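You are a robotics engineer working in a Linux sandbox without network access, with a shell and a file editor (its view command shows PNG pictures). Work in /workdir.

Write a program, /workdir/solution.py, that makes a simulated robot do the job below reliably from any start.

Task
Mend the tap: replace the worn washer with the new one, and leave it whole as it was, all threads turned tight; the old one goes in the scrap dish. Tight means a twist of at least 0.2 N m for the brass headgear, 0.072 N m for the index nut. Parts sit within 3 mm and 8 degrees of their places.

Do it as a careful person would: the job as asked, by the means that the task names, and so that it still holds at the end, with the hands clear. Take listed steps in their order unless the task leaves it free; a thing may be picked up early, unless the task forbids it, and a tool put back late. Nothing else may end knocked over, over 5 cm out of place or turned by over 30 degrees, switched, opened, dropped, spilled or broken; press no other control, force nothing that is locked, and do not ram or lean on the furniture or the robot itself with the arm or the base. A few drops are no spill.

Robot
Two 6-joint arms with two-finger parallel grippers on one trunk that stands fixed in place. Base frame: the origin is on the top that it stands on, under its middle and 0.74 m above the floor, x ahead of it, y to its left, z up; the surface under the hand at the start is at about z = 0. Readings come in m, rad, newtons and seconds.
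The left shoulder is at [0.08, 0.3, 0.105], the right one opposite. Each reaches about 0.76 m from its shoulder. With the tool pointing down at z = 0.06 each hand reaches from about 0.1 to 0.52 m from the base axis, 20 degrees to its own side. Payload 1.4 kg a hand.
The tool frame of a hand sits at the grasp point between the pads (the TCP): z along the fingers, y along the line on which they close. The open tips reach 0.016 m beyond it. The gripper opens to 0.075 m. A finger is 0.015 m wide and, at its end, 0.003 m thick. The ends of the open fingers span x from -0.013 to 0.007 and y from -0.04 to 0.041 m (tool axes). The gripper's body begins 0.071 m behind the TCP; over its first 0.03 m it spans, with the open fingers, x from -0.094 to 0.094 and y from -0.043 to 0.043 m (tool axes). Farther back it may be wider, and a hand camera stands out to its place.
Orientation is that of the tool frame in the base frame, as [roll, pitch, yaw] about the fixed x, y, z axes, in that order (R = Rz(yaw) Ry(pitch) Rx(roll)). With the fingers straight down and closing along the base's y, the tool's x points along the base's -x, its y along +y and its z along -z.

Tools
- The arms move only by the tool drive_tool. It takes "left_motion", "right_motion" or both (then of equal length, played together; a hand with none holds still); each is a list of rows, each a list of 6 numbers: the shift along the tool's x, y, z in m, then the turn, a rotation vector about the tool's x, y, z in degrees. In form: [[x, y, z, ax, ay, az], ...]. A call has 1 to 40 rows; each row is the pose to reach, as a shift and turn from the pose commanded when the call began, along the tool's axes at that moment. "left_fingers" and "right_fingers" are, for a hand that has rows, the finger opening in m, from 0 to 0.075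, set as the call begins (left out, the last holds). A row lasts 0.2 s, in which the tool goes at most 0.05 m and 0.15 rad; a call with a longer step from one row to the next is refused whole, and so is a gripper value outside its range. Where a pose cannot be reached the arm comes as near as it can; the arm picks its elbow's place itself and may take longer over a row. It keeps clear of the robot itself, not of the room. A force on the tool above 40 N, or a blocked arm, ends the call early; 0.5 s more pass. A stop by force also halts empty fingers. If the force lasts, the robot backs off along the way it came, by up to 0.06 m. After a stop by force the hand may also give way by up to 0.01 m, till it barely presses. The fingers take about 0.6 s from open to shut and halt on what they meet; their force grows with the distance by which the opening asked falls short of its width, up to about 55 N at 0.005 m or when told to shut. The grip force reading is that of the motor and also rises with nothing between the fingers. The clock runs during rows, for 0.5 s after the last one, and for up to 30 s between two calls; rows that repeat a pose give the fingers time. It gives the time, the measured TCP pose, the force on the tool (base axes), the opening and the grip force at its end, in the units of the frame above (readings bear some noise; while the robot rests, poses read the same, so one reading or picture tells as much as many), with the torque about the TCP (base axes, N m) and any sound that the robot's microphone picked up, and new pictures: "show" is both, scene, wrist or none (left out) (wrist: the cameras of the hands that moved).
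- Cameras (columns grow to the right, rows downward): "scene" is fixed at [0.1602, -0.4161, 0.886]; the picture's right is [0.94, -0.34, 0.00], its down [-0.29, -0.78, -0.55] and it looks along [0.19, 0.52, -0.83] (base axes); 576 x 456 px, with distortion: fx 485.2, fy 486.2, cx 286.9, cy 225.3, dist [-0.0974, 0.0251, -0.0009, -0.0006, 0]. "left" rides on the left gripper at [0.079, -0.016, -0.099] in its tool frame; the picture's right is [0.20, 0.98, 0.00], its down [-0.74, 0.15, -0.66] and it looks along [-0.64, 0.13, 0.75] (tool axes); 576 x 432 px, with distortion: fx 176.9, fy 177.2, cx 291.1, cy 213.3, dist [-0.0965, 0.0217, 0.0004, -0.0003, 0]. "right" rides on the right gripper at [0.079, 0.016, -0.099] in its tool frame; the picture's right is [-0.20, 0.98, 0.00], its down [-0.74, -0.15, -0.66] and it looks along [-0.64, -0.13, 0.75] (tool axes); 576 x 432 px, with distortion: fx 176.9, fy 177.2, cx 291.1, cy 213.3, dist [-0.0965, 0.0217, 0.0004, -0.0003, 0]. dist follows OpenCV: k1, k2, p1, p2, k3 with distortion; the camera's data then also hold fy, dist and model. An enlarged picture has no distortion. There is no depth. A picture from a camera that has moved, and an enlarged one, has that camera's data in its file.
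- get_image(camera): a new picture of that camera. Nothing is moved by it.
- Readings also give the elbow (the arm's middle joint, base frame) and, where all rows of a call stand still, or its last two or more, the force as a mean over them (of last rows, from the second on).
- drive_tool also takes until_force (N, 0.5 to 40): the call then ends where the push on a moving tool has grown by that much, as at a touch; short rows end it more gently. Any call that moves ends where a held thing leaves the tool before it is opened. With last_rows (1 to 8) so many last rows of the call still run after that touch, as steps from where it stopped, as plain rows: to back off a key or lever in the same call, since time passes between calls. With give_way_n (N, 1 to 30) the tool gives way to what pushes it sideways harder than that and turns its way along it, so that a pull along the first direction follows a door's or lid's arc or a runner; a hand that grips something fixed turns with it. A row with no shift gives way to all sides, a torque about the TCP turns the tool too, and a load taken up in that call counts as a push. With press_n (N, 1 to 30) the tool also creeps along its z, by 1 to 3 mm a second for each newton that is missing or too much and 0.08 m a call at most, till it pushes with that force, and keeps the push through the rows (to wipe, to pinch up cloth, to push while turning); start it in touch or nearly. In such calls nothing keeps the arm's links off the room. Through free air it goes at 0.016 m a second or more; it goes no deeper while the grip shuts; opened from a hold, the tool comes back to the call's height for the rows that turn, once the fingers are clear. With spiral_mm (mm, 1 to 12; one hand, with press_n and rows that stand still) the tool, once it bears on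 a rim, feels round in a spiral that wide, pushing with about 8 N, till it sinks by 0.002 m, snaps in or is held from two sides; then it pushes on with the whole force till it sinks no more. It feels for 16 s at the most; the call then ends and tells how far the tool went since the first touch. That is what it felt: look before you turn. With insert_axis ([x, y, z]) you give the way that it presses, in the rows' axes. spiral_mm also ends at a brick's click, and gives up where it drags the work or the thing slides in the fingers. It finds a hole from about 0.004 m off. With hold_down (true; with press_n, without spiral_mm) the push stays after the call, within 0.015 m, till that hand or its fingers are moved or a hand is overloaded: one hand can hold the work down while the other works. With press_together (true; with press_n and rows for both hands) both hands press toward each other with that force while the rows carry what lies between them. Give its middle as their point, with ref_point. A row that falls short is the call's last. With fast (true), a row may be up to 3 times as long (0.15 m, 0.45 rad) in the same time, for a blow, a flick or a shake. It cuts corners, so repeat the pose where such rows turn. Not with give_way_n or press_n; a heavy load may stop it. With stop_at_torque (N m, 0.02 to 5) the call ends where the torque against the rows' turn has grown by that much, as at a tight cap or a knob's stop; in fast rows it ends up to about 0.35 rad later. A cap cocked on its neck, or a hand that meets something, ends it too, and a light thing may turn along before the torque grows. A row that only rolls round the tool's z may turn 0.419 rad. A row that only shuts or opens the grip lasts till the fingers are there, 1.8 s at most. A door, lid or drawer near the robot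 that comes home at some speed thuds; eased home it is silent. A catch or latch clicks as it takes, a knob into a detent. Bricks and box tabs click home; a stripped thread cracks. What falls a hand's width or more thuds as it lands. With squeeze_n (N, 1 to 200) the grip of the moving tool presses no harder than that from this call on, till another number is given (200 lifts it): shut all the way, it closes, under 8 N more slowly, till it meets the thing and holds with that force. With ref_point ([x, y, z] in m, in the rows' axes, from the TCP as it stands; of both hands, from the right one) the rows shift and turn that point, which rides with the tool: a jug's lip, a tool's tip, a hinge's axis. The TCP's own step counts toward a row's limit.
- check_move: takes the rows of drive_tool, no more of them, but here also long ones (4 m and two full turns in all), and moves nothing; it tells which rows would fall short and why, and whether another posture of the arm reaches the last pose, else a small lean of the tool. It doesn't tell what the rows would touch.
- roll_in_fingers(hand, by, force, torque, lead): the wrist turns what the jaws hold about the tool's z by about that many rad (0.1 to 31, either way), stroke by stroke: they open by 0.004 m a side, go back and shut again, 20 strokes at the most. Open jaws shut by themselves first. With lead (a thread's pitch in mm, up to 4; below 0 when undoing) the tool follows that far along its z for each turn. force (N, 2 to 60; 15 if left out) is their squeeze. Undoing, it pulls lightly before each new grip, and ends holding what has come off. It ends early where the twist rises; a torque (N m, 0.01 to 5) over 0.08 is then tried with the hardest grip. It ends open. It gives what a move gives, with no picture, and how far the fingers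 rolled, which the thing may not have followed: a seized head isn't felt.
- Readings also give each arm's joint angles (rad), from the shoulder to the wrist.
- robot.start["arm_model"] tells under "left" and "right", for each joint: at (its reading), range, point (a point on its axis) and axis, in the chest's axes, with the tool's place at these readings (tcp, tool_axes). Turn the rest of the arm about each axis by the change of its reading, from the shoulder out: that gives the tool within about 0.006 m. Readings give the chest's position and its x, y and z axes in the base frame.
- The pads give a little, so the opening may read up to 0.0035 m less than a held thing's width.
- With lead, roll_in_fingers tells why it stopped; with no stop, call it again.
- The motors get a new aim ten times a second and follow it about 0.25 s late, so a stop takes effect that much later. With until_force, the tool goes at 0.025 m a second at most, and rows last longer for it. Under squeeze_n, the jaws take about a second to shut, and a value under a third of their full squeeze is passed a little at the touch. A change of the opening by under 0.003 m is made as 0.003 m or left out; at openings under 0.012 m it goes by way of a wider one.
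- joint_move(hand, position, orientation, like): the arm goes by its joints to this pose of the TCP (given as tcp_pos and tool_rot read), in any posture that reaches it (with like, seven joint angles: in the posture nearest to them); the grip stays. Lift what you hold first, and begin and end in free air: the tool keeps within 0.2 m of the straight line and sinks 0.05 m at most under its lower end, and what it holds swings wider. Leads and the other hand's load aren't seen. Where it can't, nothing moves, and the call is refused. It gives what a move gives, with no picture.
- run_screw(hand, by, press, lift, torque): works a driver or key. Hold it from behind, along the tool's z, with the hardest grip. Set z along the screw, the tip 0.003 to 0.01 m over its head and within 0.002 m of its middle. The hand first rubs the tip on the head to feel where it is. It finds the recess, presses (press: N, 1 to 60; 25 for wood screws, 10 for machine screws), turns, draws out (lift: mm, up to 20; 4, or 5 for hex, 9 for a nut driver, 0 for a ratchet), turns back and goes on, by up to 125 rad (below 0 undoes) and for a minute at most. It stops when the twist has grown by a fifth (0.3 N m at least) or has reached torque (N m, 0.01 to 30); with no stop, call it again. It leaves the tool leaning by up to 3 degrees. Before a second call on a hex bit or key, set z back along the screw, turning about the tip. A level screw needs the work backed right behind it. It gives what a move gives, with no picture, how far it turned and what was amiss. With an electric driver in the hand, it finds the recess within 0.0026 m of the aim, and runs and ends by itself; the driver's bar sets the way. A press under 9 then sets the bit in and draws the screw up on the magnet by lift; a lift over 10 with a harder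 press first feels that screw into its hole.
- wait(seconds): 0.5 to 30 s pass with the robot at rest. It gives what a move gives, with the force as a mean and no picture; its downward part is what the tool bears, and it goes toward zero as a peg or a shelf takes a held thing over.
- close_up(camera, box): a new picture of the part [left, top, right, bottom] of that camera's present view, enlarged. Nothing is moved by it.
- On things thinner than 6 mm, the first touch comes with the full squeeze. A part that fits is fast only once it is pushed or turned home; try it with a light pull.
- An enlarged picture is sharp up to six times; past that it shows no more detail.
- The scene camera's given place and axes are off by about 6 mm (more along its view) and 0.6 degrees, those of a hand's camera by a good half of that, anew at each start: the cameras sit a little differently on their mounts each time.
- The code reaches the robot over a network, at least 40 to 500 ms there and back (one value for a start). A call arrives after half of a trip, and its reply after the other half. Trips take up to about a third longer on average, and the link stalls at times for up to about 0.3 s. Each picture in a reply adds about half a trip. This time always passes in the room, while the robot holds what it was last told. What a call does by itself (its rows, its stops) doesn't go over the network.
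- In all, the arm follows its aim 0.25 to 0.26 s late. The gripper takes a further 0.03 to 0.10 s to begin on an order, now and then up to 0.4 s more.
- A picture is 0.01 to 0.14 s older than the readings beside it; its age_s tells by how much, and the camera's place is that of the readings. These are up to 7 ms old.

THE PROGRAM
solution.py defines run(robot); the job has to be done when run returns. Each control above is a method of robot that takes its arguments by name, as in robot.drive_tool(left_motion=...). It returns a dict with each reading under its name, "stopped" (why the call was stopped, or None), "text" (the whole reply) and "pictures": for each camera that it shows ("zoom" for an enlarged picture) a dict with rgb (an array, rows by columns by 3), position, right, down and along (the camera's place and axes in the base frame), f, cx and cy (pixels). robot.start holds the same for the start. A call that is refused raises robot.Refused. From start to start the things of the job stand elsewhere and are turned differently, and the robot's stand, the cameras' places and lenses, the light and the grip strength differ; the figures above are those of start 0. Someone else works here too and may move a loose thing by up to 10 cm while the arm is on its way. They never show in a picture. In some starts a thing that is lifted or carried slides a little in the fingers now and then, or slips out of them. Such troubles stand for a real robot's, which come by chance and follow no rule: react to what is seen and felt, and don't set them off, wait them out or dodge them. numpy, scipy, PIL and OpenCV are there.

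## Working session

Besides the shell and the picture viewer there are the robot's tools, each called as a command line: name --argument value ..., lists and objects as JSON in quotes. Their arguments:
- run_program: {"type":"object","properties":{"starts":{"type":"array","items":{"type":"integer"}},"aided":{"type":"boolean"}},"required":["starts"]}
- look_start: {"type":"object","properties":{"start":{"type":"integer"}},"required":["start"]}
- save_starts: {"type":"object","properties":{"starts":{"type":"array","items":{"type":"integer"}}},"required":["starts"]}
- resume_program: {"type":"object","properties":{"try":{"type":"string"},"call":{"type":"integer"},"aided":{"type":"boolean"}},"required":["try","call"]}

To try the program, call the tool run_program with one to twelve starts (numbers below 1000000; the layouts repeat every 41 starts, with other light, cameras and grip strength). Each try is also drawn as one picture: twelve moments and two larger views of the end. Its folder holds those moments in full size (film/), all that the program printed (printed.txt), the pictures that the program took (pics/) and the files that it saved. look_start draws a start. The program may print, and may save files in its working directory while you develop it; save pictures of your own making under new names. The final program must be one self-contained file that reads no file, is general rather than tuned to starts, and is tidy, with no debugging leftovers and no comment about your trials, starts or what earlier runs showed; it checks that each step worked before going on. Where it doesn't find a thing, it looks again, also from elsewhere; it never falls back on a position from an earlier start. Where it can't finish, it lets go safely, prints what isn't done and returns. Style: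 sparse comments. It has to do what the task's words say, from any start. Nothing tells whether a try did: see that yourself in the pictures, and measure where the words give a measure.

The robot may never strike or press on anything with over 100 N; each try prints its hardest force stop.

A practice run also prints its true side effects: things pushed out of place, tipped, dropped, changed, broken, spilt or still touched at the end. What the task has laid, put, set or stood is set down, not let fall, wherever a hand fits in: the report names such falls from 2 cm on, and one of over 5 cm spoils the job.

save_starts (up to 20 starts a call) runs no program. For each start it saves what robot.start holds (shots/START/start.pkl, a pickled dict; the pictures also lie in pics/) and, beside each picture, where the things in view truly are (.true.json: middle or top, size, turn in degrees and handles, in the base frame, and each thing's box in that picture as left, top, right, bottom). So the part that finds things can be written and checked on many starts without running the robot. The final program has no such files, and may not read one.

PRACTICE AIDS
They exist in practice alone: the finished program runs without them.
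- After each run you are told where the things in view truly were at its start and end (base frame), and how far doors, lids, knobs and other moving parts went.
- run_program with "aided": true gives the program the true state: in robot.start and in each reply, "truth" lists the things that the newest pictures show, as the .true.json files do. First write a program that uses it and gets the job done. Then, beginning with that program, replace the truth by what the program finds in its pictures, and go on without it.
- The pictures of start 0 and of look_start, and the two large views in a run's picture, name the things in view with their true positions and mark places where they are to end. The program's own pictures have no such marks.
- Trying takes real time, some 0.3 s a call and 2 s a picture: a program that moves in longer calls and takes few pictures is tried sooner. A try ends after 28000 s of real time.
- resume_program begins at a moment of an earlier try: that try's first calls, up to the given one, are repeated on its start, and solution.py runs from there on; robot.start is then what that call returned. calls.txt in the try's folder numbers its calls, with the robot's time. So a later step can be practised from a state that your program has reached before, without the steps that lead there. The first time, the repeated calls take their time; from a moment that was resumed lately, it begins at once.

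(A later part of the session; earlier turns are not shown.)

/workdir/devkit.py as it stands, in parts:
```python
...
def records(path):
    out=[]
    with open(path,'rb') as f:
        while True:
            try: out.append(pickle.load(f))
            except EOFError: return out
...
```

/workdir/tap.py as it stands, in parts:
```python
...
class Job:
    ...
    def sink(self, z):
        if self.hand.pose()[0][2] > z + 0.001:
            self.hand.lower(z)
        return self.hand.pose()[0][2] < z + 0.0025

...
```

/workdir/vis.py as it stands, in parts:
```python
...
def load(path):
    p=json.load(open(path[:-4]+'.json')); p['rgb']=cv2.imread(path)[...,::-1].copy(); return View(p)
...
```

run_program --starts '[0,1,2,3,6,7,8,10,11,13,15,17]' --aided true

```text
start 0: the program ran to its end; ended at 666 s after 345 calls; force stops 0; side effects: none; picture: runs/028_start0/film.png
truly, at the start (base frame, m): new washer middle [0.433, -0.032, 0.029], turned -34.0 degrees; brass headgear middle [0.375, 0.1, 0.1], turned -90.0 degrees; chrome shroud middle [0.375, 0.1, 0.086], turned -90.0 degrees; cross handle middle [0.375, 0.1, 0.121], turned -90.0 degrees; marker ring middle [0.375, 0.1, 0.129], turned -90.0 degrees; index nut middle [0.375, 0.1, 0.139], turned -90.0 degrees; tap scrap top [0.375, 0.275, 0.013], turned -90.0 degrees; red shorts middle [0.411, -0.294, 0.033], its own corners (two of the hem, then the upper outer ends) [[0.363, -0.284, 0.001], [0.369, -0.402, 0.001], [0.478, -0.414, 0.005], [0.504, -0.266, 0.003]], the middle of its top edge [0.433, -0.371, 0.001], 18% lying open; scrap dish middle [0.375, 0.275, 0.02], turned -90.0 degrees; spare tap body middle [0.358, 0.1, 0.039], turned -90.0 degrees; tap mending board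 middle [0.345, 0.1, 0.005], turned -90.0 degrees; teal t-shirt middle [0.419, 0.525, 0.035], its own corners (two of the hem, then the upper outer ends) [[0.338, 0.53, 0.002], [0.414, 0.548, 0.001], [0.435, 0.427, 0.001], [0.358, 0.598, 0.003]], the middle of its top edge [0.511, 0.472, 0.002], 17% lying open; tea towel middle [0.722, -0.261, 0.191], its own corners [[0.856, -0.25, 0.088], [0.611, -0.25, 0.066], [0.593, -0.272, 0.082], [0.833, -0.266, 0.065]], 10% lying open; tap leaflet middle [0.673, 0.097, 0.133], turned -91.0 degrees; tea towel middle [0.784, -0.259, -0.104], its own corners [[0.927, -0.249, -0.205], [0.661, -0.246, -0.229], [0.642, -0.265, -0.205], [0.913, -0.268, -0.225]], 10% lying open
truly, at the end (base frame, m): brass headgear middle [0.375, 0.1, 0.1], turned -62.0 degrees; chrome shroud middle [0.375, 0.1, 0.086], turned -62.0 degrees; cross handle middle [0.375, 0.1, 0.121], turned -90.0 degrees; marker ring middle [0.375, 0.1, 0.129], turned -90.0 degrees; index nut middle [0.375, 0.1, 0.139], turned -106.0 degrees; worn washer middle [0.374, 0.274, 0.033], turned -62.0 degrees; tap scrap top [0.375, 0.275, 0.013], turned -90.0 degrees; spare tap body middle [0.358, 0.1, 0.039], turned -90.0 degrees; tap mending board middle [0.345, 0.1, 0.005], turned -90.0 degrees; red shorts middle [0.411, -0.294, 0.033], its own corners (two of the hem, then the upper outer ends) [[0.363, -0.284, 0.001], [0.369, -0.402, 0.001], [0.478, -0.414, 0.004], [0.504, -0.266, 0.003]], the middle of its top edge [0.433, -0.371, 0.001], 18% lying open; scrap dish middle [0.375, 0.275, 0.02], turned -90.0 degrees; tap leaflet middle [0.673, 0.097, 0.133], turned -91.0 degrees; tea towel middle [0.722, -0.261, 0.191], its own corners [[0.856, -0.25, 0.088], [0.611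, -0.25, 0.066], [0.593, -0.272, 0.082], [0.833, -0.266, 0.065]], 10% lying open

start 1: the program ran to its end; ended at 730 s after 349 calls; force stops 0; side effects: none; picture: runs/028_start1/film.png
truly, at the start (base frame, m): new washer middle [0.463, 0.051, 0.029], turned 140.0 degrees; brass headgear middle [0.375, 0.2, 0.1], turned -90.0 degrees; chrome shroud middle [0.375, 0.2, 0.086], turned -90.0 degrees; cross handle middle [0.375, 0.2, 0.121], turned -90.0 degrees; marker ring middle [0.375, 0.2, 0.129], turned -90.0 degrees; index nut middle [0.375, 0.2, 0.139], turned -90.0 degrees; tap scrap top [0.375, 0.375, 0.013], turned -90.0 degrees; red shorts middle [0.412, -0.195, 0.033], its own corners (two of the hem, then the upper outer ends) [[0.363, -0.184, 0.001], [0.369, -0.302, 0.001], [0.478, -0.314, 0.004], [0.504, -0.166, 0.003]], the middle of its top edge [0.433, -0.271, 0.001], 18% lying open; scrap dish middle [0.375, 0.375, 0.02], turned -90.0 degrees; spare tap body middle [0.358, 0.2, 0.039], turned -90.0 degrees; tap mending board middle [0.345, 0.2, 0.005], turned -90.0 degrees; tap leaflet middle [0.656, 0.23, 0.133], turned -89.0 degrees; teal t-shirt middle [0.419, 0.625, 0.035], its own corners (two of the hem, then the upper outer ends) [[0.338, 0.63, 0.002], [0.414, 0.648, 0.001], [0.435, 0.527, 0.001], [0.358, 0.698, 0.003]], the middle of its top edge [0.511, 0.572, 0.002], 17% lying open; tea towel middle [0.722, -0.161, 0.191], its own corners [[0.856, -0.15, 0.088], [0.611, -0.15, 0.066], [0.593, -0.172, 0.082], [0.833, -0.166, 0.065]], 10% lying open
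truly, at the end (base frame, m): brass headgear middle [0.375, 0.2, 0.1], turned -63.0 degrees; chrome shroud middle [0.374, 0.2, 0.086], turned -63.0 degrees; cross handle middle [0.375, 0.2, 0.121], turned -89.0 degrees; marker ring middle [0.375, 0.2, 0.129], turned -90.0 degrees; index nut middle [0.375, 0.2, 0.139], turned -109.0 degrees; worn washer middle [0.374, 0.373, 0.033], turned -61.0 degrees; tap scrap top [0.375, 0.375, 0.013], turned -90.0 degrees; spare tap body middle [0.358, 0.2, 0.039], turned -90.0 degrees; tap mending board middle [0.345, 0.2, 0.005], turned -90.0 degrees; scrap dish middle [0.375, 0.375, 0.02], turned -90.0 degrees; red shorts middle [0.412, -0.195, 0.033], its own corners (two of the hem, then the upper outer ends) [[0.363, -0.184, 0.001], [0.369, -0.302, 0.001], [0.478, -0.314, 0.004], [0.504, -0.166, 0.003]], the middle of its top edge [0.433, -0.271, 0.001], 18% lying open; tap leaflet middle [0.656, 0.23, 0.133], turned -89.0 degrees

start 2: the program ran to its end; ended at 621 s after 298 calls; force stops 0; side effects: none; picture: runs/028_start2/film.png
truly, at the start (base frame, m): new washer middle [0.439, -0.003, 0.029], turned -88.0 degrees; brass headgear middle [0.375, 0.2, 0.1], turned -90.0 degrees; chrome shroud middle [0.375, 0.2, 0.086], turned -90.0 degrees; cross handle middle [0.375, 0.2, 0.121], turned -90.0 degrees; marker ring middle [0.375, 0.2, 0.129], turned -90.0 degrees; index nut middle [0.375, 0.2, 0.139], turned -90.0 degrees; tap scrap top [0.375, 0.375, 0.013], turned -90.0 degrees; red shorts middle [0.412, -0.195, 0.033], its own corners (two of the hem, then the upper outer ends) [[0.363, -0.184, 0.001], [0.369, -0.302, 0.001], [0.478, -0.314, 0.004], [0.504, -0.166, 0.003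]], the middle of its top edge [0.433, -0.271, 0.001], 18% lying open; spare tap body middle [0.358, 0.2, 0.039], turned -90.0 degrees; scrap dish middle [0.375, 0.375, 0.02], turned -90.0 degrees; tap mending board middle [0.345, 0.2, 0.005], turned -90.0 degrees; tap leaflet middle [0.678, 0.213, 0.133], turned -82.0 degrees; teal t-shirt middle [0.419, 0.625, 0.035], its own corners (two of the hem, then the upper outer ends) [[0.338, 0.63, 0.002], [0.414, 0.648, 0.001], [0.435, 0.527, 0.001], [0.358, 0.698, 0.003]], the middle of its top edge [0.511, 0.572, 0.002], 17% lying open; tea towel middle [0.722, -0.161, 0.191], its own corners [[0.856, -0.15, 0.088], [0.611, -0.15, 0.066], [0.593, -0.172, 0.082], [0.833, -0.166, 0.065]], 10% lying open
truly, at the end (base frame, m): brass headgear middle [0.375, 0.2, 0.1], turned -63.0 degrees; chrome shroud middle [0.375, 0.199, 0.086], turned -62.0 degrees; cross handle middle [0.375, 0.2, 0.121], turned -90.0 degrees; marker ring middle [0.375, 0.2, 0.129], turned -90.0 degrees; index nut middle [0.375, 0.2, 0.139], turned -116.0 degrees; worn washer middle [0.374, 0.375, 0.033], turned -59.0 degrees; tap scrap top [0.375, 0.375, 0.013], turned -90.0 degrees; spare tap body middle [0.358, 0.2, 0.039], turned -90.0 degrees; tap mending board middle [0.345, 0.2, 0.005], turned -90.0 degrees; scrap dish middle [0.375, 0.375, 0.02], turned -90.0 degrees; red shorts middle [0.412, -0.195, 0.033], its own corners (two of the hem, then the upper outer ends) [[0.363, -0.184, 0.001], [0.369, -0.302, 0.001], [0.478, -0.314, 0.004], [0.504, -0.166, 0.003]], the middle of its top edge [0.433, -0.271, 0.001], 18% lying open; tap leaflet middle [0.678, 0.213, 0.133], turned -82.0 degrees

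start 3: the program ran to its end; ended at 688 s after 306 calls; force stops 0; side effects: none; picture: runs/028_start3/film.png
truly, at the start (base frame, m): new washer middle [0.365, 0.022, 0.029], turned -56.0 degrees; brass headgear middle [0.375, 0.15, 0.1], turned -90.0 degrees; chrome shroud middle [0.375, 0.15, 0.086], turned -90.0 degrees; cross handle middle [0.375, 0.15, 0.121], turned -90.0 degrees; marker ring middle [0.375, 0.15, 0.129], turned -90.0 degrees; index nut middle [0.375, 0.15, 0.139], turned -90.0 degrees; tap scrap top [0.375, 0.325, 0.013], turned -90.0 degrees; red shorts middle [0.412, -0.245, 0.033], its own corners (two of the hem, then the upper outer ends) [[0.363, -0.234, 0.001], [0.369, -0.352, 0.001], [0.478, -0.364, 0.004], [0.504, -0.216, 0.003]], the middle of its top edge [0.433, -0.321, 0.001], 18% lying open; scrap dish middle [0.375, 0.325, 0.02], turned -90.0 degrees; spare tap body middle [0.358, 0.15, 0.039], turned -90.0 degrees; tap mending board middle [0.345, 0.15, 0.005], turned -90.0 degrees; tap leaflet middle [0.671, 0.204, 0.133], turned -84.0 degrees; teal t-shirt middle [0.419, 0.575, 0.035], its own corners (two of the hem, then the upper outer ends) [[0.338, 0.58, 0.002], [0.414, 0.598, 0.001], [0.435, 0.477, 0.001], [0.358, 0.648, 0.003]], the middle of its top edge [0.511, 0.522, 0.002], 17% lying open; tea towel middle [0.722, -0.211, 0.191], its own corners [[0.856, -0.2, 0.088], [0.611, -0.2, 0.066], [0.593, -0.222, 0.082], [0.833, -0.216, 0.065]], 10% lying open
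truly, at the end (base frame, m): fibre seal middle [0.375, 0.15, 0.069], turned -94.0 degrees; brass headgear middle [0.375, 0.15, 0.1], turned -68.0 degrees; chrome shroud middle [0.375, 0.15, 0.086], turned -67.0 degrees; cross handle middle [0.375, 0.15, 0.121], turned -76.0 degrees; marker ring middle [0.375, 0.15, 0.129], turned -76.0 degrees; index nut middle [0.375, 0.15, 0.139], turned -122.0 degrees; worn washer middle [0.375, 0.324, 0.033], turned -60.0 degrees; tap scrap top [0.375, 0.325, 0.013], turned -90.0 degrees; spare tap body middle [0.358, 0.15, 0.039], turned -90.0 degrees; tap mending board middle [0.345, 0.15, 0.005], turned -90.0 degrees; scrap dish middle [0.375, 0.325, 0.02], turned -90.0 degrees; red shorts middle [0.412, -0.245, 0.033], its own corners (two of the hem, then the upper outer ends) [[0.363, -0.234, 0.001], [0.369, -0.352, 0.001], [0.478, -0.364, 0.004], [0.504, -0.216, 0.003]], the middle of its top edge [0.433, -0.321, 0.001], 18% lying open; tap leaflet middle [0.671, 0.204, 0.133], turned -84.0 degrees; teal t-shirt middle [0.419, 0.575, 0.035], its own corners (two of the hem, then the upper outer ends) [[0.338, 0.58, 0.002], [0.414, 0.598, 0.001], [0.435, 0.477, 0.001], [0.358, 0.648, 0.003]], the middle of its top edge [0.511, 0.522, 0.002], 17% lying open
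TROUBLE the headgear does not screw home

start 6: the program ran to its end; ended at 577 s after 266 calls; force stops 0; side effects: none; picture: runs/028_start6/film.png
truly, at the start (base frame, m): new washer middle [0.296, 0.041, 0.029], turned -117.0 degrees; brass headgear middle [0.375, 0.2, 0.1], turned -90.0 degrees; chrome shroud middle [0.375, 0.2, 0.086], turned -90.0 degrees; cross handle middle [0.375, 0.2, 0.121], turned -90.0 degrees; marker ring middle [0.375, 0.2, 0.129], turned -90.0 degrees; index nut middle [0.375, 0.2, 0.139], turned -90.0 degrees; tap scrap top [0.375, 0.375, 0.013], turned -90.0 degrees; red shorts middle [0.412, -0.195, 0.033], its own corners (two of the hem, then the upper outer ends) [[0.363, -0.184, 0.001], [0.369, -0.302, 0.001], [0.478, -0.314, 0.004], [0.504, -0.166, 0.003]], the middle of its top edge [0.433, -0.271, 0.001], 18% lying open; spare tap body middle [0.358, 0.2, 0.039], turned -90.0 degrees; scrap dish middle [0.375, 0.375, 0.02], turned -90.0 degrees; tap mending board middle [0.345, 0.2, 0.005], turned -90.0 degrees; tap leaflet middle [0.664, 0.257, 0.133], turned -97.0 degrees; teal t-shirt middle [0.419, 0.625, 0.035], its own corners (two of the hem, then the upper outer ends) [[0.338, 0.63, 0.002], [0.414, 0.648, 0.001], [0.435, 0.527, 0.001], [0.358, 0.698, 0.003]], the middle of its top edge [0.511, 0.572, 0.002], 17% lying open; tea towel middle [0.722, -0.161, 0.191], its own corners [[0.856, -0.15, 0.088], [0.611, -0.15, 0.066], [0.593, -0.172, 0.082], [0.833, -0.166, 0.065]], 10% lying open
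truly, at the end (base frame, m): brass headgear middle [0.375, 0.2, 0.1], turned -63.0 degrees; chrome shroud middle [0.375, 0.2, 0.086], turned -63.0 degrees; cross handle middle [0.375, 0.2, 0.121], turned -91.0 degrees; marker ring middle [0.375, 0.2, 0.129], turned -91.0 degrees; index nut middle [0.375, 0.2, 0.139], turned -123.0 degrees; worn washer middle [0.375, 0.375, 0.033], turned -59.0 degrees; tap scrap top [0.375, 0.375, 0.013], turned -90.0 degrees; spare tap body middle [0.358, 0.2, 0.039], turned -90.0 degrees; tap mending board middle [0.345, 0.2, 0.005], turned -90.0 degrees; scrap dish middle [0.375, 0.375, 0.02], turned -90.0 degrees; red shorts middle [0.412, -0.195, 0.033], its own corners (two of the hem, then the upper outer ends) [[0.363, -0.184, 0.001], [0.369, -0.302, 0.001], [0.478, -0.314, 0.004], [0.504, -0.166, 0.003]], the middle of its top edge [0.433, -0.271, 0.001], 18% lying open; tap leaflet middle [0.664, 0.257, 0.133], turned -97.0 degrees

start 7: the program ran to its end; ended at 588 s after 303 calls; force stops 0; side effects: none; picture: runs/028_start7/film.png
truly, at the start (base frame, m): new washer middle [0.434, -0.027, 0.029], turned 155.0 degrees; brass headgear middle [0.375, 0.2, 0.1], turned -90.0 degrees; chrome shroud middle [0.375, 0.2, 0.086], turned -90.0 degrees; cross handle middle [0.375, 0.2, 0.121], turned -90.0 degrees; marker ring middle [0.375, 0.2, 0.129], turned -90.0 degrees; index nut middle [0.375, 0.2, 0.139], turned -90.0 degrees; tap scrap top [0.375, 0.375, 0.013], turned -90.0 degrees; scrap dish middle [0.375, 0.375, 0.02], turned -90.0 degrees; spare tap body middle [0.358, 0.2, 0.039], turned -90.0 degrees; red shorts middle [0.412, -0.195, 0.033], its own corners (two of the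 hem, then the upper outer ends) [[0.363, -0.184, 0.001], [0.369, -0.302, 0.001], [0.478, -0.314, 0.004], [0.504, -0.166, 0.003]], the middle of its top edge [0.433, -0.271, 0.001], 18% lying open; tap mending board middle [0.345, 0.2, 0.005], turned -90.0 degrees; tap leaflet middle [0.645, 0.273, 0.133], turned -90.0 degrees; teal t-shirt middle [0.419, 0.625, 0.035], its own corners (two of the hem, then the upper outer ends) [[0.338, 0.63, 0.002], [0.414, 0.648, 0.001], [0.435, 0.527, 0.001], [0.358, 0.698, 0.003]], the middle of its top edge [0.511, 0.572, 0.002], 17% lying open; tea towel middle [0.722, -0.161, 0.191], its own corners [[0.856, -0.15, 0.088], [0.611, -0.15, 0.066], [0.593, -0.172, 0.082], [0.833, -0.166, 0.065]], 10% lying open
truly, at the end (base frame, m): brass headgear middle [0.375, 0.2, 0.1], turned -62.0 degrees; chrome shroud middle [0.375, 0.199, 0.086], turned -62.0 degrees; cross handle middle [0.375, 0.2, 0.121], turned -88.0 degrees; marker ring middle [0.375, 0.2, 0.129], turned -88.0 degrees; index nut middle [0.375, 0.2, 0.139], turned -118.0 degrees; worn washer middle [0.373, 0.375, 0.033], turned -59.0 degrees; tap scrap top [0.375, 0.375, 0.013], turned -90.0 degrees; spare tap body middle [0.358, 0.2, 0.039], turned -90.0 degrees; tap mending board middle [0.345, 0.2, 0.005], turned -90.0 degrees; scrap dish middle [0.375, 0.375, 0.02], turned -90.0 degrees; red shorts middle [0.412, -0.195, 0.033], its own corners (two of the hem, then the upper outer ends) [[0.363, -0.184, 0.001], [0.369, -0.302, 0.001], [0.478, -0.314, 0.004], [0.504, -0.166, 0.003]], the middle of its top edge [0.433, -0.271, 0.001], 18% lying open; tap leaflet middle [0.645, 0.273, 0.133], turned -90.0 degrees

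start 8: the program ran to its end; ended at 565 s after 303 calls; force stops 0; side effects: none; picture: runs/028_start8/film.png
truly, at the start (base frame, m): new washer middle [0.428, -0.008, 0.029], turned -152.0 degrees; chrome shroud middle [0.375, 0.1, 0.086], turned -90.0 degrees; cross handle middle [0.375, 0.1, 0.121], turned -90.0 degrees; marker ring middle [0.375, 0.1, 0.129], turned -90.0 degrees; index nut middle [0.375, 0.1, 0.139], turned -90.0 degrees; tap scrap top [0.375, 0.275, 0.013], turned -90.0 degrees; red shorts middle [0.411, -0.294, 0.033], its own corners (two of the hem, then the upper outer ends) [[0.363, -0.284, 0.001], [0.369, -0.402, 0.001], [0.478, -0.414, 0.005], [0.504, -0.266, 0.003]], the middle of its top edge [0.433, -0.371, 0.001], 18% lying open; scrap dish middle [0.375, 0.275, 0.02], turned -90.0 degrees; spare tap body middle [0.358, 0.1, 0.039], turned -90.0 degrees; tap mending board middle [0.345, 0.1, 0.005], turned -90.0 degrees; teal t-shirt middle [0.419, 0.525, 0.035], its own corners (two of the hem, then the upper outer ends) [[0.338, 0.53, 0.002], [0.414, 0.548, 0.001], [0.435, 0.427, 0.001], [0.358, 0.598, 0.003]], the middle of its top edge [0.511, 0.472, 0.002], 17% lying open; tap leaflet middle [0.663, 0.105, 0.133], turned -83.0 degrees; tea towel middle [0.724, -0.259, 0.191], its own corners [[0.859, -0.25, 0.087], [0.611, -0.247, 0.066], [0.593, -0.272, 0.081], [0.838, -0.264, 0.065]], 10% lying open
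truly, at the end (base frame, m): brass headgear middle [0.375, 0.1, 0.1], turned -63.0 degrees; chrome shroud middle [0.375, 0.1, 0.086], turned -63.0 degrees; cross handle middle [0.375, 0.1, 0.121], turned -91.0 degrees; marker ring middle [0.375, 0.1, 0.129], turned -91.0 degrees; index nut middle [0.375, 0.1, 0.139], turned -105.0 degrees; worn washer middle [0.374, 0.275, 0.033], turned -61.0 degrees; tap scrap top [0.375, 0.275, 0.013], turned -90.0 degrees; spare tap body middle [0.358, 0.1, 0.039], turned -90.0 degrees; tap mending board middle [0.345, 0.1, 0.005], turned -90.0 degrees; scrap dish middle [0.375, 0.275, 0.02], turned -90.0 degrees; red shorts middle [0.411, -0.294, 0.033], its own corners (two of the hem, then the upper outer ends) [[0.363, -0.284, 0.001], [0.369, -0.402, 0.001], [0.478, -0.414, 0.005], [0.504, -0.266, 0.003]], the middle of its top edge [0.433, -0.371, 0.001], 18% lying open; tap leaflet middle [0.663, 0.105, 0.133], turned -83.0 degrees; tea towel middle [0.724, -0.259, 0.191], its own corners [[0.859, -0.25, 0.087], [0.611, -0.247, 0.066], [0.593, -0.272, 0.081], [0.838, -0.264, 0.065]], 10% lying open

start 10: the program ran to its end; ended at 612 s after 269 calls; force stops 0; side effects: none; picture: runs/028_start10/film.png
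truly, at the start (base frame, m): new washer middle [0.338, 0.015, 0.029], turned 50.0 degrees; brass headgear middle [0.325, 0.15, 0.1], turned -90.0 degrees; chrome shroud middle [0.325, 0.15, 0.086], turned -90.0 degrees; cross handle middle [0.325, 0.15, 0.121], turned -90.0 degrees; marker ring middle [0.325, 0.15, 0.129], turned -90.0 degrees; index nut middle [0.325, 0.15, 0.139], turned -90.0 degrees; tap scrap top [0.325, 0.325, 0.013], turned -90.0 degrees; red shorts middle [0.362, -0.245, 0.033], its own corners (two of the hem, then the upper outer ends) [[0.313, -0.234, 0.001], [0.319, -0.352, 0.001], [0.428, -0.364, 0.004], [0.454, -0.216, 0.003]], the middle of its top edge [0.383, -0.321, 0.001], 18% lying open; scrap dish middle [0.325, 0.325, 0.02], turned -90.0 degrees; spare tap body middle [0.308, 0.15, 0.039], turned -90.0 degrees; tap mending board middle [0.295, 0.15, 0.005], turned -90.0 degrees; tap leaflet middle [0.634, 0.202, 0.133], turned -96.0 degrees; tea towel middle [0.672, -0.211, 0.191], its own corners [[0.806, -0.2, 0.088], [0.561, -0.2, 0.066], [0.543, -0.222, 0.082], [0.783, -0.216, 0.065]], 10% lying open; teal t-shirt middle [0.369, 0.575, 0.035], its own corners (two of the hem, then the upper outer ends) [[0.288, 0.58, 0.002], [0.364, 0.598, 0.001], [0.385, 0.477, 0.001], [0.308, 0.648, 0.003]], the middle of its top edge [0.461, 0.522, 0.002], 17% lying open; tea towel middle [0.734, -0.209, -0.104], its own corners [[0.877, -0.199, -0.205], [0.611, -0.196, -0.229], [0.592, -0.215, -0.205], [0.863, -0.218, -0.225]], 10% lying open
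truly, at the end (base frame, m): brass headgear middle [0.325, 0.15, 0.1], turned -62.0 degrees; chrome shroud middle [0.325, 0.15, 0.086], turned -62.0 degrees; cross handle middle [0.325, 0.15, 0.121], turned -89.0 degrees; marker ring middle [0.325, 0.15, 0.129], turned -89.0 degrees; index nut middle [0.325, 0.15, 0.139], turned -121.0 degrees; worn washer middle [0.325, 0.325, 0.033], turned -54.0 degrees; tap scrap top [0.325, 0.325, 0.013], turned -90.0 degrees; spare tap body middle [0.308, 0.15, 0.039], turned -90.0 degrees; tap mending board middle [0.295, 0.15, 0.005], turned -90.0 degrees; red shorts middle [0.362, -0.245, 0.033], its own corners (two of the hem, then the upper outer ends) [[0.313, -0.234, 0.001], [0.319, -0.352, 0.001], [0.428, -0.364, 0.004], [0.454, -0.216, 0.003]], the middle of its top edge [0.383, -0.321, 0.001], 18% lying open; scrap dish middle [0.325, 0.325, 0.02], turned -90.0 degrees; tap leaflet middle [0.634, 0.202, 0.133], turned -96.0 degrees; tea towel middle [0.672, -0.211, 0.191], its own corners [[0.806, -0.2, 0.088], [0.561, -0.2, 0.066], [0.543, -0.222, 0.082], [0.783, -0.216, 0.065]], 10% lying open

start 11: the program ran to its end; ended at 590 s after 274 calls; force stops 0; side effects: none; picture: runs/028_start11/film.png
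truly, at the start (base frame, m): new washer middle [0.304, 0.039, 0.029], turned -17.0 degrees; brass headgear middle [0.325, 0.15, 0.1], turned -90.0 degrees; chrome shroud middle [0.325, 0.15, 0.086], turned -90.0 degrees; cross handle middle [0.325, 0.15, 0.121], turned -90.0 degrees; marker ring middle [0.325, 0.15, 0.129], turned -90.0 degrees; index nut middle [0.325, 0.15, 0.139], turned -90.0 degrees; tap scrap top [0.325, 0.325, 0.013], turned -90.0 degrees; red shorts middle [0.362, -0.245, 0.033], its own corners (two of the hem, then the upper outer ends) [[0.313, -0.234, 0.001], [0.319, -0.352, 0.001], [0.428, -0.364, 0.004], [0.454, -0.216, 0.003]], the middle of its top edge [0.383, -0.321, 0.001], 18% lying open; scrap dish middle [0.325, 0.325, 0.02], turned -90.0 degrees; spare tap body middle [0.308, 0.15, 0.039], turned -90.0 degrees; tap mending board middle [0.295, 0.15, 0.005], turned -90.0 degrees; tap leaflet middle [0.633, 0.149, 0.133], turned -96.0 degrees; tea towel middle [0.672, -0.211, 0.191], its own corners [[0.806, -0.2, 0.088], [0.561, -0.2, 0.066], [0.543, -0.222, 0.082], [0.783, -0.216, 0.065]], 10% lying open; teal t-shirt middle [0.369, 0.575, 0.035], its own corners (two of the hem, then the upper outer ends) [[0.288, 0.58, 0.002], [0.364, 0.598, 0.001], [0.385, 0.477, 0.001], [0.308, 0.648, 0.003]], the middle of its top edge [0.461, 0.522, 0.002], 17% lying open; tea towel middle [0.734, -0.209, -0.104], its own corners [[0.877, -0.199, -0.205], [0.611, -0.196, -0.229], [0.592, -0.215, -0.205], [0.863, -0.218, -0.225]], 10% lying open
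truly, at the end (base frame, m): brass headgear middle [0.325, 0.15, 0.1], turned -63.0 degrees; chrome shroud middle [0.325, 0.149, 0.086], turned -63.0 degrees; cross handle middle [0.325, 0.15, 0.121], turned -88.0 degrees; marker ring middle [0.325, 0.15, 0.129], turned -89.0 degrees; index nut middle [0.325, 0.15, 0.139], turned -124.0 degrees; worn washer middle [0.322, 0.324, 0.033], turned -55.0 degrees; tap scrap top [0.325, 0.325, 0.013], turned -90.0 degrees; spare tap body middle [0.308, 0.15, 0.039], turned -90.0 degrees; tap mending board middle [0.295, 0.15, 0.005], turned -90.0 degrees; scrap dish middle [0.325, 0.325, 0.02], turned -90.0 degrees; red shorts middle [0.362, -0.245, 0.033], its own corners (two of the hem, then the upper outer ends) [[0.313, -0.234, 0.001], [0.319, -0.352, 0.001], [0.428, -0.364, 0.004], [0.454, -0.216, 0.003]], the middle of its top edge [0.383, -0.321, 0.001], 18% lying open; tap leaflet middle [0.633, 0.149, 0.133], turned -96.0 degrees; tea towel middle [0.672, -0.211, 0.191], its own corners [[0.806, -0.2, 0.088], [0.561, -0.2, 0.066], [0.543, -0.222, 0.082], [0.783, -0.216, 0.065]], 10% lying open

start 13: the program ran to its end; ended at 566 s after 284 calls; force stops 0; side effects: none; picture: runs/028_start13/film.png
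truly, at the start (base frame, m): new washer middle [0.325, 0.077, 0.029], turned -109.0 degrees; brass headgear middle [0.325, 0.2, 0.1], turned -90.0 degrees; chrome shroud middle [0.325, 0.2, 0.086], turned -90.0 degrees; cross handle middle [0.325, 0.2, 0.121], turned -90.0 degrees; marker ring middle [0.325, 0.2, 0.129], turned -90.0 degrees; index nut middle [0.325, 0.2, 0.139], turned -90.0 degrees; tap scrap top [0.325, 0.375, 0.013], turned -90.0 degrees; red shorts middle [0.362, -0.195, 0.033], its own corners (two of the hem, then the upper outer ends) [[0.313, -0.184, 0.001], [0.319, -0.302, 0.001], [0.428, -0.314, 0.004], [0.454, -0.166, 0.003]], the middle of its top edge [0.383, -0.271, 0.001], 18% lying open; scrap dish middle [0.325, 0.375, 0.02], turned -90.0 degrees; spare tap body middle [0.308, 0.2, 0.039], turned -90.0 degrees; tap mending board middle [0.295, 0.2, 0.005], turned -90.0 degrees; tap leaflet middle [0.633, 0.234, 0.133], turned -99.0 degrees; tea towel middle [0.672, -0.161, 0.191], its own corners [[0.806, -0.15, 0.088], [0.561, -0.15, 0.066], [0.543, -0.172, 0.082], [0.783, -0.166, 0.065]], 10% lying open; teal t-shirt middle [0.369, 0.625, 0.035], its own corners (two of the hem, then the upper outer ends) [[0.288, 0.63, 0.002], [0.364, 0.648, 0.001], [0.385, 0.527, 0.001], [0.308, 0.698, 0.003]], the middle of its top edge [0.461, 0.572, 0.002], 17% lying open; tea towel middle [0.734, -0.159, -0.104], its own corners [[0.877, -0.149, -0.205], [0.611, -0.146, -0.229], [0.592, -0.165, -0.205], [0.863, -0.168, -0.225]], 10% lying open
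truly, at the end (base frame, m): brass headgear middle [0.325, 0.2, 0.1], turned -64.0 degrees; chrome shroud middle [0.324, 0.199, 0.086], turned -64.0 degrees; cross handle middle [0.325, 0.2, 0.121], turned -89.0 degrees; marker ring middle [0.325, 0.2, 0.129], turned -89.0 degrees; index nut middle [0.325, 0.2, 0.139], turned -111.0 degrees; worn washer middle [0.323, 0.375, 0.033], turned -55.0 degrees; tap scrap top [0.325, 0.375, 0.013], turned -90.0 degrees; spare tap body middle [0.308, 0.2, 0.039], turned -90.0 degrees; tap mending board middle [0.295, 0.2, 0.005], turned -90.0 degrees; scrap dish middle [0.325, 0.375, 0.02], turned -90.0 degrees; red shorts middle [0.362, -0.195, 0.033], its own corners (two of the hem, then the upper outer ends) [[0.313, -0.184, 0.001], [0.319, -0.302, 0.001], [0.428, -0.314, 0.004], [0.454, -0.166, 0.003]], the middle of its top edge [0.383, -0.271, 0.001], 18% lying open; tap leaflet middle [0.633, 0.234, 0.133], turned -99.0 degrees; tea towel middle [0.672, -0.161, 0.191], its own corners [[0.806, -0.15, 0.088], [0.561, -0.15, 0.066], [0.543, -0.172, 0.082], [0.783, -0.166, 0.065]], 10% lying open

start 15: the program ran to its end; ended at 623 s after 306 calls; force stops 0; side effects: none; picture: runs/028_start15/film.png
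truly, at the start (base frame, m): new washer middle [0.416, -0.012, 0.029], turned -141.0 degrees; brass headgear middle [0.325, 0.15, 0.1], turned -90.0 degrees; chrome shroud middle [0.325, 0.15, 0.086], turned -90.0 degrees; cross handle middle [0.325, 0.15, 0.121], turned -90.0 degrees; marker ring middle [0.325, 0.15, 0.129], turned -90.0 degrees; index nut middle [0.325, 0.15, 0.139], turned -90.0 degrees; tap scrap top [0.325, 0.325, 0.013], turned -90.0 degrees; red shorts middle [0.362, -0.245, 0.033], its own corners (two of the hem, then the upper outer ends) [[0.313, -0.234, 0.001], [0.319, -0.352, 0.001], [0.428, -0.364, 0.004], [0.454, -0.216, 0.003]], the middle of its top edge [0.383, -0.321, 0.001], 18% lying open; scrap dish middle [0.325, 0.325, 0.02], turned -90.0 degrees; spare tap body middle [0.308, 0.15, 0.039], turned -90.0 degrees; tap mending board middle [0.295, 0.15, 0.005], turned -90.0 degrees; tap leaflet middle [0.625, 0.166, 0.133], turned -79.0 degrees; teal t-shirt middle [0.369, 0.575, 0.035], its own corners (two of the hem, then the upper outer ends) [[0.288, 0.58, 0.002], [0.364, 0.598, 0.001], [0.385, 0.477, 0.001], [0.308, 0.648, 0.003]], the middle of its top edge [0.461, 0.522, 0.002], 17% lying open; tea towel middle [0.676, -0.202, 0.191], its own corners [[0.815, -0.194, 0.088], [0.566, -0.188, 0.065], [0.538, -0.213, 0.082], [0.789, -0.21, 0.063]], 9% lying open; tea towel middle [0.737, -0.202, -0.104], its own corners [[0.884, -0.193, -0.207], [0.611, -0.183, -0.23], [0.59, -0.204, -0.205], [0.87, -0.213, -0.224]], 11% lying open
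truly, at the end (base frame, m): brass headgear middle [0.325, 0.15, 0.1], turned -64.0 degrees; chrome shroud middle [0.325, 0.15, 0.086], turned -64.0 degrees; cross handle middle [0.325, 0.15, 0.121], turned -89.0 degrees; marker ring middle [0.325, 0.15, 0.129], turned -89.0 degrees; index nut middle [0.325, 0.15, 0.139], turned -106.0 degrees; worn washer middle [0.329, 0.324, 0.033], turned -51.0 degrees; tap scrap top [0.325, 0.325, 0.013], turned -90.0 degrees; spare tap body middle [0.308, 0.15, 0.039], turned -90.0 degrees; tap mending board middle [0.295, 0.15, 0.005], turned -90.0 degrees; scrap dish middle [0.325, 0.325, 0.02], turned -90.0 degrees; red shorts middle [0.362, -0.245, 0.033], its own corners (two of the hem, then the upper outer ends) [[0.313, -0.234, 0.001], [0.319, -0.352, 0.001], [0.428, -0.364, 0.004], [0.454, -0.216, 0.003]], the middle of its top edge [0.383, -0.321, 0.001], 18% lying open; tap leaflet middle [0.625, 0.166, 0.133], turned -79.0 degrees; tea towel middle [0.676, -0.202, 0.191], its own corners [[0.815, -0.194, 0.088], [0.566, -0.188, 0.065], [0.538, -0.213, 0.082], [0.789, -0.21, 0.063]], 9% lying open

start 17: the program ran to its end; ended at 373 s after 198 calls; force stops 0; side effects: none; picture: runs/028_start17/film.png
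truly, at the start (base frame, m): new washer middle [0.419, -0.112, 0.029], turned -112.0 degrees; brass headgear middle [0.375, 0.1, 0.1], turned -90.0 degrees; chrome shroud middle [0.375, 0.1, 0.086], turned -90.0 degrees; cross handle middle [0.375, 0.1, 0.121], turned -90.0 degrees; marker ring middle [0.375, 0.1, 0.129], turned -90.0 degrees; index nut middle [0.375, 0.1, 0.139], turned -90.0 degrees; tap scrap top [0.375, 0.275, 0.013], turned -90.0 degrees; red shorts middle [0.411, -0.294, 0.033], its own corners (two of the hem, then the upper outer ends) [[0.363, -0.284, 0.001], [0.369, -0.402, 0.001], [0.478, -0.414, 0.005], [0.504, -0.266, 0.003]], the middle of its top edge [0.433, -0.371, 0.001], 18% lying open; scrap dish middle [0.375, 0.275, 0.02], turned -90.0 degrees; spare tap body middle [0.358, 0.1, 0.039], turned -90.0 degrees; tap mending board middle [0.345, 0.1, 0.005], turned -90.0 degrees; teal t-shirt middle [0.419, 0.525, 0.035], its own corners (two of the hem, then the upper outer ends) [[0.338, 0.53, 0.002], [0.414, 0.548, 0.001], [0.435, 0.427, 0.001], [0.358, 0.598, 0.003]], the middle of its top edge [0.511, 0.472, 0.002], 17% lying open; tea towel middle [0.723, -0.258, 0.191], its own corners [[0.857, -0.249, 0.087], [0.611, -0.246, 0.066], [0.593, -0.27, 0.082], [0.835, -0.264, 0.065]], 10% lying open; tap leaflet middle [0.69, 0.113, 0.133], turned -79.0 degrees
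truly, at the end (base frame, m): new washer middle [0.374, 0.1, 0.065], turned -91.0 degrees; fibre seal middle [0.375, 0.1, 0.069], turned -90.0 degrees; brass headgear middle [0.419, 0.154, 0.064], turned -15.0 degrees; chrome shroud middle [0.419, 0.154, 0.051], turned -15.0 degrees; cross handle middle [0.419, 0.154, 0.085], turned -14.0 degrees; marker ring middle [0.419, 0.154, 0.093], turned -13.0 degrees; index nut middle [0.419, 0.154, 0.103], turned -11.0 degrees; worn washer middle [0.372, 0.275, 0.033], turned -58.0 degrees; tap scrap top [0.375, 0.275, 0.013], turned -90.0 degrees; spare tap body middle [0.358, 0.1, 0.039], turned -90.0 degrees; tap mending board middle [0.345, 0.1, 0.005], turned -90.0 degrees; scrap dish middle [0.375, 0.275, 0.02], turned -90.0 degrees; red shorts middle [0.411, -0.294, 0.033], its own corners (two of the hem, then the upper outer ends) [[0.363, -0.284, 0.001], [0.369, -0.402, 0.001], [0.478, -0.414, 0.004], [0.504, -0.266, 0.003]], the middle of its top edge [0.433, -0.371, 0.001], 18% lying open; tap leaflet middle [0.69, 0.113, 0.133], turned -79.0 degrees; teal t-shirt middle [0.419, 0.525, 0.035], its own corners (two of the hem, then the upper outer ends) [[0.338, 0.53, 0.002], [0.414, 0.548, 0.001], [0.435, 0.427, 0.001], [0.358, 0.598, 0.003]], the middle of its top edge [0.511, 0.472, 0.002], 17% lying open
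TROUBLE the top slipped out of the fingers
```

```bash
cd /workdir && tail -12 runs/028_start17/dev.txt | cut -c1-200; echo; grep -A100 "== seat_top" runs/028_start3/dev.txt | grep -v "grip top" | cut -c1-170 | sed -n '14,60p'
```

```text
174 sink 0.07 True p [-0.   0.4 66.7] yaw -32 tilt 26.3 side 0.0 gap 6.8 Tz 0.01
175 sink 0.064 True p [-0.6  0.3 62.6] yaw -32 tilt 25.6 side 0.0 gap 6.8 Tz 0.01
177 sink 0.0445 True p [-0.3 -0.4 45.2] yaw -32 tilt 26.4 side -0.0 gap 6.8 Tz 0.02
180 == seat_washer t 0
182 look p [ 41.8  58.8 131.7] yaw -21 tilt 15.0 side -0.1 gap 33.8 Tz 0.01
183 top (array([42.9, 54.9, 23. ]), 75) [21. 16.] headgear [43 55 64] y-15 t0 | handle [43 55 85] y-14 t0 | nut [ 43  55 103] y-11 t0
185 look p [ 44.1  54.4 117.1] yaw 1 tilt 17.8 side -1.4 gap 33.8 Tz -0.01
191 reach [42.9 54.9 99.8] p [ 42.6  54.5 100. ] yaw 1 tilt 15.0 side -0.2 gap 33.8 Tz 0.00
192 grip top p [ 42.6  54.5 100. ] yaw 1 tilt 15.0 side -0.2 gap 18.7 Tz 0.00 50.6
193   ## stopped in row 7 (left hand): the held thing left the tool; the commanded pose is now the measured one
196 TROUBLE the top slipped out of the fingers
198 END headgear [44 54 64] y-15 t0 | handle [44 54 85] y-14 t0 | nut [ 44  54 103] y-11 t0 | new [-1  0 65] y-91 t0 | worn [ -3 175  33] y-58 t0 | seal [ 0  0 69] y-90 t0 | dish [  0 175  20] y-90 t0

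213 turn p [ -0.1   1.  139.1] yaw -76 tilt 14.9 side 0.1 gap 18.6 Tz 0.09
215 nut 140.2 headgear [  0   0 102] y70 t0 | handle [  0   0 123] y72 t0 | nut [  0   0 141] y73 t0
218 turn p [ -0.4   1.3 139.5] yaw -76 tilt 14.5 side 0.0 gap 18.9 Tz 0.13
220 nut 141.7 headgear [  0   0 102] y-29 t0 | handle [  0   0 123] y-28 t0 | nut [  0   0 141] y-27 t0
223 turn p [ -0.3   1.7 140.4] yaw -76 tilt 14.2 side -0.2 gap 18.6 Tz 0.07
225 nut 140.9 headgear [  0   0 101] y-129 t0 | handle [  0   0 122] y-128 t0 | nut [  0   0 140] y-127 t0
228 turn p [ -0.2   0.9 139.8] yaw -76 tilt 14.6 side 0.0 gap 18.6 Tz 0.08
230 nut 140.1 headgear [  0   0 101] y131 t0 | handle [  0   0 122] y132 t0 | nut [  0   0 140] y133 t0
233 turn p [ -0.1   0.4 138.8] yaw -76 tilt 14.6 side 0.0 gap 18.6 Tz 0.09
235 nut 139.7 headgear [  0   0 100] y31 t0 | handle [  0   0 121] y32 t0 | nut [  0   0 139] y33 t0
238 turn p [ -0.2   0.9 137.7] yaw -76 tilt 14.6 side -0.2 gap 18.6 Tz 0.23
240 nut 139.0 headgear [  0   0 100] y-56 t0 | handle [  0   0 121] y-56 t0 | nut [  0   0 139] y-67 t0
243 turn p [ -0.4   0.9 138. ] yaw -74 tilt 14.7 side -0.5 gap 18.6 Tz 0.47
245 nut 138.9 headgear [  0   0 100] y-61 t0 | handle [  0   0 121] y-61 t0 | nut [  0   0 139] y-97 t0
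248 turn p [ -0.3   1.1 138.3] yaw -74 tilt 14.8 side -0.5 gap 18.6 Tz 0.44
250 nut 138.9 headgear [  0   0 100] y-62 t0 | handle [  0   0 121] y-63 t0 | nut [  0   0 139] y-101 t0
253 turn p [ -0.6   1.  138. ] yaw -74 tilt 14.6 side -0.2 gap 18.6 Tz 0.41
255 nut 138.9 headgear [  0   0 100] y-63 t0 | handle [  0   0 121] y-65 t0 | nut [  0   0 139] y-103 t0
258 turn p [ -0.2   0.1 138. ] yaw -74 tilt 14.7 side -0.4 gap 18.6 Tz 0.36
260 nut 138.9 headgear [  0   0 100] y-63 t0 | handle [  0   0 121] y-67 t0 | nut [  0   0 139] y-106 t0
263 turn p [ -0.3   0.5 138.2] yaw -75 tilt 14.8 side -0.3 gap 18.6 Tz 0.33
265 nut 138.9 headgear [  0   0 100] y-64 t0 | handle [  0   0 121] y-68 t0 | nut [  0   0 139] y-108 t0
268 turn p [ -0.5   0.5 138.3] yaw -74 tilt 14.7 side -0.3 gap 18.6 Tz 0.34
270 nut 138.8 headgear [  0   0 100] y-65 t0 | handle [  0   0 121] y-69 t0 | nut [  0   0 139] y-110 t0
273 turn p [ -0.2  -0.1 137.5] yaw -74 tilt 15.0 side -0.2 gap 18.6 Tz 0.35
275 nut 138.8 headgear [  0   0 100] y-65 t0 | handle [  0   0 121] y-70 t0 | nut [  0   0 139] y-112 t0
278 turn p [ -0.3   0.6 138.3] yaw -74 tilt 14.9 side -0.3 gap 18.6 Tz 0.30
280 nut 138.8 headgear [  0   0 100] y-66 t0 | handle [  0   0 121] y-71 t0 | nut [  0   0 139] y-114 t0
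283 turn p [  0.    0.5 138.1] yaw -75 tilt 14.8 side -0.5 gap 18.6 Tz 0.35
285 nut 138.7 headgear [  0   0 100] y-66 t0 | handle [  0   0 121] y-72 t0 | nut [  0   0 139] y-115 t0
288 turn p [ -0.    0.1 138.7] yaw -74 tilt 15.0 side -0.0 gap 18.6 Tz 0.36
290 nut 138.7 headgear [  0   0 100] y-66 t0 | handle [  0   0 121] y-73 t0 | nut [  0   0 139] y-117 t0
293 turn p [  0.   -0.  138.4] yaw -74 tilt 15.1 side -0.1 gap 18.6 Tz 0.35
295 nut 138.7 headgear [  0   0 100] y-67 t0 | handle [  0   0 121] y-74 t0 | nut [  0   0 139] y-119 t0
298 turn p [ -0.2   0.9 137.5] yaw -75 tilt 15.0 side -0.1 gap 18.6 Tz 0.34
300 nut 138.8 headgear [  0   0 100] y-67 t0 | handle [  0   0 121] y-75 t0 | nut [  0   0 139] y-120 t0
303 turn p [ -0.1   0.5 138.1] yaw -75 tilt 15.0 side -0.3 gap 18.6 Tz 0.35
304 TROUBLE the headgear does not screw home
306 END headgear [  0   0 100] y-68 t0 | handle [  0   0 121] y-76 t0 | nut [  0   0 139] y-122 t0 | new [ 0  0 65] y-39 t0 | worn [  0 174  33] y-60 t0 | seal [ 0  0 69]
```

```bash
cd /workdir && python - <<'E'
import sys; sys.path.insert(0,'/workdir')
from devkit import *
R=records('runs/028_start17/log.pkl')
for i in (192,193,194,195):
    n,k,r=R[i]
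    print(i,n,{a:(len(b) if isinstance(b,list) else b) for a,b in k.items()}, r['t'], np.array(r['left_tcp_pos'])*1000, r['left_finger_gap'], r['left_grasp_force'], r['stopped'])
print(R[193][2]['text'][:900]); print(np.array(R[193][1]['left_motion'])[:,:3]*1000)
E
grep -h "##" runs/028_*/dev.txt runs/026_*/dev.txt | sed 's/^[0-9]* *//' | cut -c1-120 | sort | uniq -c | sort -rn | head -20
for s in 0 1 2 3 6 7 8 10 11 13 15 17; do echo -n "$s: "; grep -c "sink.*False" runs/028_start$s/dev.txt | tr '\n' ' '; grep "gauge" runs/028_start$s/dev.txt | sed 's/.*point \[\(.*\)\] lean \([-0-9.]*\).*/\1 \2/' | awk '{printf "%.0f/%.0f/%.0f ", $1,$3,$4}'; echo; done
```

```text
192 drive_tool {'left_motion': 4, 'left_fingers': 0.0, 'squeeze_n': 200} 365.8 [414.7 155.1 113.1] 0.0187 50.6 None
193 drive_tool {'left_motion': 8} 367.5 [414.1 155.4 130.1] 0.0 39.7 stopped in row 7 (left hand): the held thing left the tool; the commanded pose is now the measured one
194 joint_move {'hand': 'left', 'position': 3, 'like': 7, 'orientation': 3} 368.4 [414.2 155.7 129.6] 0.0 39.2 None
195 drive_tool {'left_motion': 8} 370.7 [418.6 155.7 193.7] 0.0 39.8 None
t: 367.5
left_tcp_pos: [0.4141, 0.1554, 0.1301]
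left_tool_rot: [-3.101, 0.283, -3.091]
left_contact_force: [1.7, 0.5, -0.4]
left_ft_torque: [0.02, 0.03, -0.01]
left_finger_gap: 0.0
left_grasp_force: 39.7
left_joint angles: [0.375, 0.325, 0.0, 1.414, 1.127, 1.649, 0.41]
left_elbow: [0.157, 0.262, 0.355]
right_tcp_pos: [0.3288, -0.0387, 0.1134]
right_tool_rot: [-3.117, 0.986, -1.766]
right_contact_force: [0.8, -0.4, -0.5]
right_ft_torque: [-0.01, 0.01, 0.01]
right_finger_gap: 0.0749
right_grasp_force: 0.0
right_joint angles: [0.553, -0.113, 0.0, 2.225, 0.215, 0.934, -0.527]
right_elbow: [0.0519, -0.3051, 0.367]
left joints allow a turn about the tool's z of: [2.618, -1.571]
chest position: [-0.0, -0.0001, 0.1049]
chest axes: [[1.0, 0.0, 0.0], [0.0, 1.0, 0.0], [0.0, 0.0, 1.0]]
stopped in row 7 (left hand): the held thing left the tool; the commanded pose is now the measured one
[[ -6.   -1.2 -17.4]
 [ -6.6  -1.2 -20.3]
 [ -7.2  -1.2 -23.3]
 [ -7.8  -1.2 -26.3]
 [ -7.8  -1.2 -26.3]
 [ -7.8  -1.2 -26.3]
 [ -7.8  -1.2 -26.3]
 [ -6.1  -1.3 -16.4]]
      1 ## stopped in row 7 (left hand): the held thing left the tool; the commanded pose is now the measured one
      1 ## left hand out of reach, approached as far as the arm can: row 1 (row 1: the arm can't take that pose from this postur
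0: 1 22/91/15 22/91/15 8/46/15 10/41/18 10/42/19 19/93/15 19/92/15 19/91/15 20/91/15 20/91/15 19/92/15 19/92/15 
1: 0 17/89/15 18/91/16 8/45/14 5/47/18 4/47/17 4/47/17 17/89/14 18/90/14 17/90/14 17/92/14 
2: 0 22/90/15 22/90/14 9/46/14 10/46/15 9/45/15 10/45/15 19/92/14 19/92/14 18/91/15 
3: 0 22/91/15 22/91/14 7/45/13 9/45/13 9/45/14 20/91/14 20/90/14 20/90/15 
6: 0 20/92/15 20/91/15 8/46/15 8/44/15 8/44/15 20/91/15 20/91/15 20/91/15 
7: 0 22/92/15 22/92/15 8/46/14 10/46/17 9/46/16 9/46/17 21/91/15 21/91/15 21/90/15 20/90/16 
8: 1 20/90/14 20/91/14 8/46/14 8/46/14 9/45/15 8/45/15 9/45/15 8/45/14 20/90/15 20/90/14 20/91/14 19/91/14 
10: 0 23/91/15 23/90/14 9/46/14 10/45/15 9/45/14 20/92/14 19/91/14 18/91/14 
11: 0 22/90/14 22/90/14 8/46/14 9/45/13 8/45/13 20/90/13 20/92/13 19/92/14 
13: 0 24/90/15 23/91/15 7/45/13 9/45/15 9/45/15 20/91/15 21/91/14 20/92/14 
15: 0 20/93/14 20/91/14 9/45/15 9/45/13 10/45/14 23/93/15 22/91/14 22/91/14 21/90/15 
17: 0 22/90/15 22/91/14 8/46/14 14/43/26 15/43/26 14/43/27 15/42/27 15/43/26 
```

```bash
cd /workdir && cat > moved.py <<'E'
import sys,glob; sys.path.insert(0,'/workdir')
from devkit import *
for d in sorted(glob.glob(f'runs/{sys.argv[1]}_*')):
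    R=records(d+'/log.pkl'); last={}; ev=[]
    for i,(n,k,r) in enumerate(R):
        for t in r.get('truth') or []:
            if 'centre' in t:
                c=np.array(t['centre']); nm=t['name']
                if nm in last and np.linalg.norm(c-last[nm])>0.004 and (nm in('scrap dish','red shorts','teal t-shirt','tap leaflet','spare tap body') or nm=='new washer' and c[2]<0.032): ev.append((i,nm,np.round((c-last[nm])*1000)))
                last[nm]=c
    print(d,ev)
E
python moved.py 028; python moved.py 026; python - <<'E'
import pickle,numpy as np
s=pickle.load(open('/workdir/shots/0/start.pkl','rb'))
m=s['arm_model']['left']
for k in ('at','range','point','axis'): print(k,np.round(np.array(m[k]),3).tolist())
print(m['tcp'])
E
```

```text
runs/028_start0 []
runs/028_start1 []
runs/028_start10 []
runs/028_start11 []
runs/028_start13 []
runs/028_start15 []
runs/028_start17 []
runs/028_start2 []
runs/028_start3 []
runs/028_start6 []
runs/028_start7 []
runs/028_start8 []
runs/026_start12 []
runs/026_start14 []
runs/026_start16 []
runs/026_start4 []
runs/026_start5 []
runs/026_start9 []
at [0.012, 0.435, 0.0, 1.334, 1.371, 1.553, 0.019]
range [[-2.583, 3.019], [-1.536, 2.059], [0.0, 0.0], [0.035, 3.054], [-1.536, 1.536], [0.035, 3.107], [-2.059, 2.059]]
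point [[0.06, 0.3, -0.041], [0.08, 0.3, 0.0], [0.08, 0.3, 0.0], [0.191, 0.298, 0.24], [0.443, 0.295, 0.25], [0.483, 0.295, 0.176], [0.443, 0.295, 0.141]]
axis [[0.0, 0.0, -1.0], [0.012, 1.0, 0.0], [0.0, 0.0, 0.0], [0.012, 1.0, 0.0], [0.012, 1.0, 0.0], [1.0, -0.012, 0.002], [-0.002, 0.018, 1.0]]
[0.3995, 0.2921, 0.0098]
```

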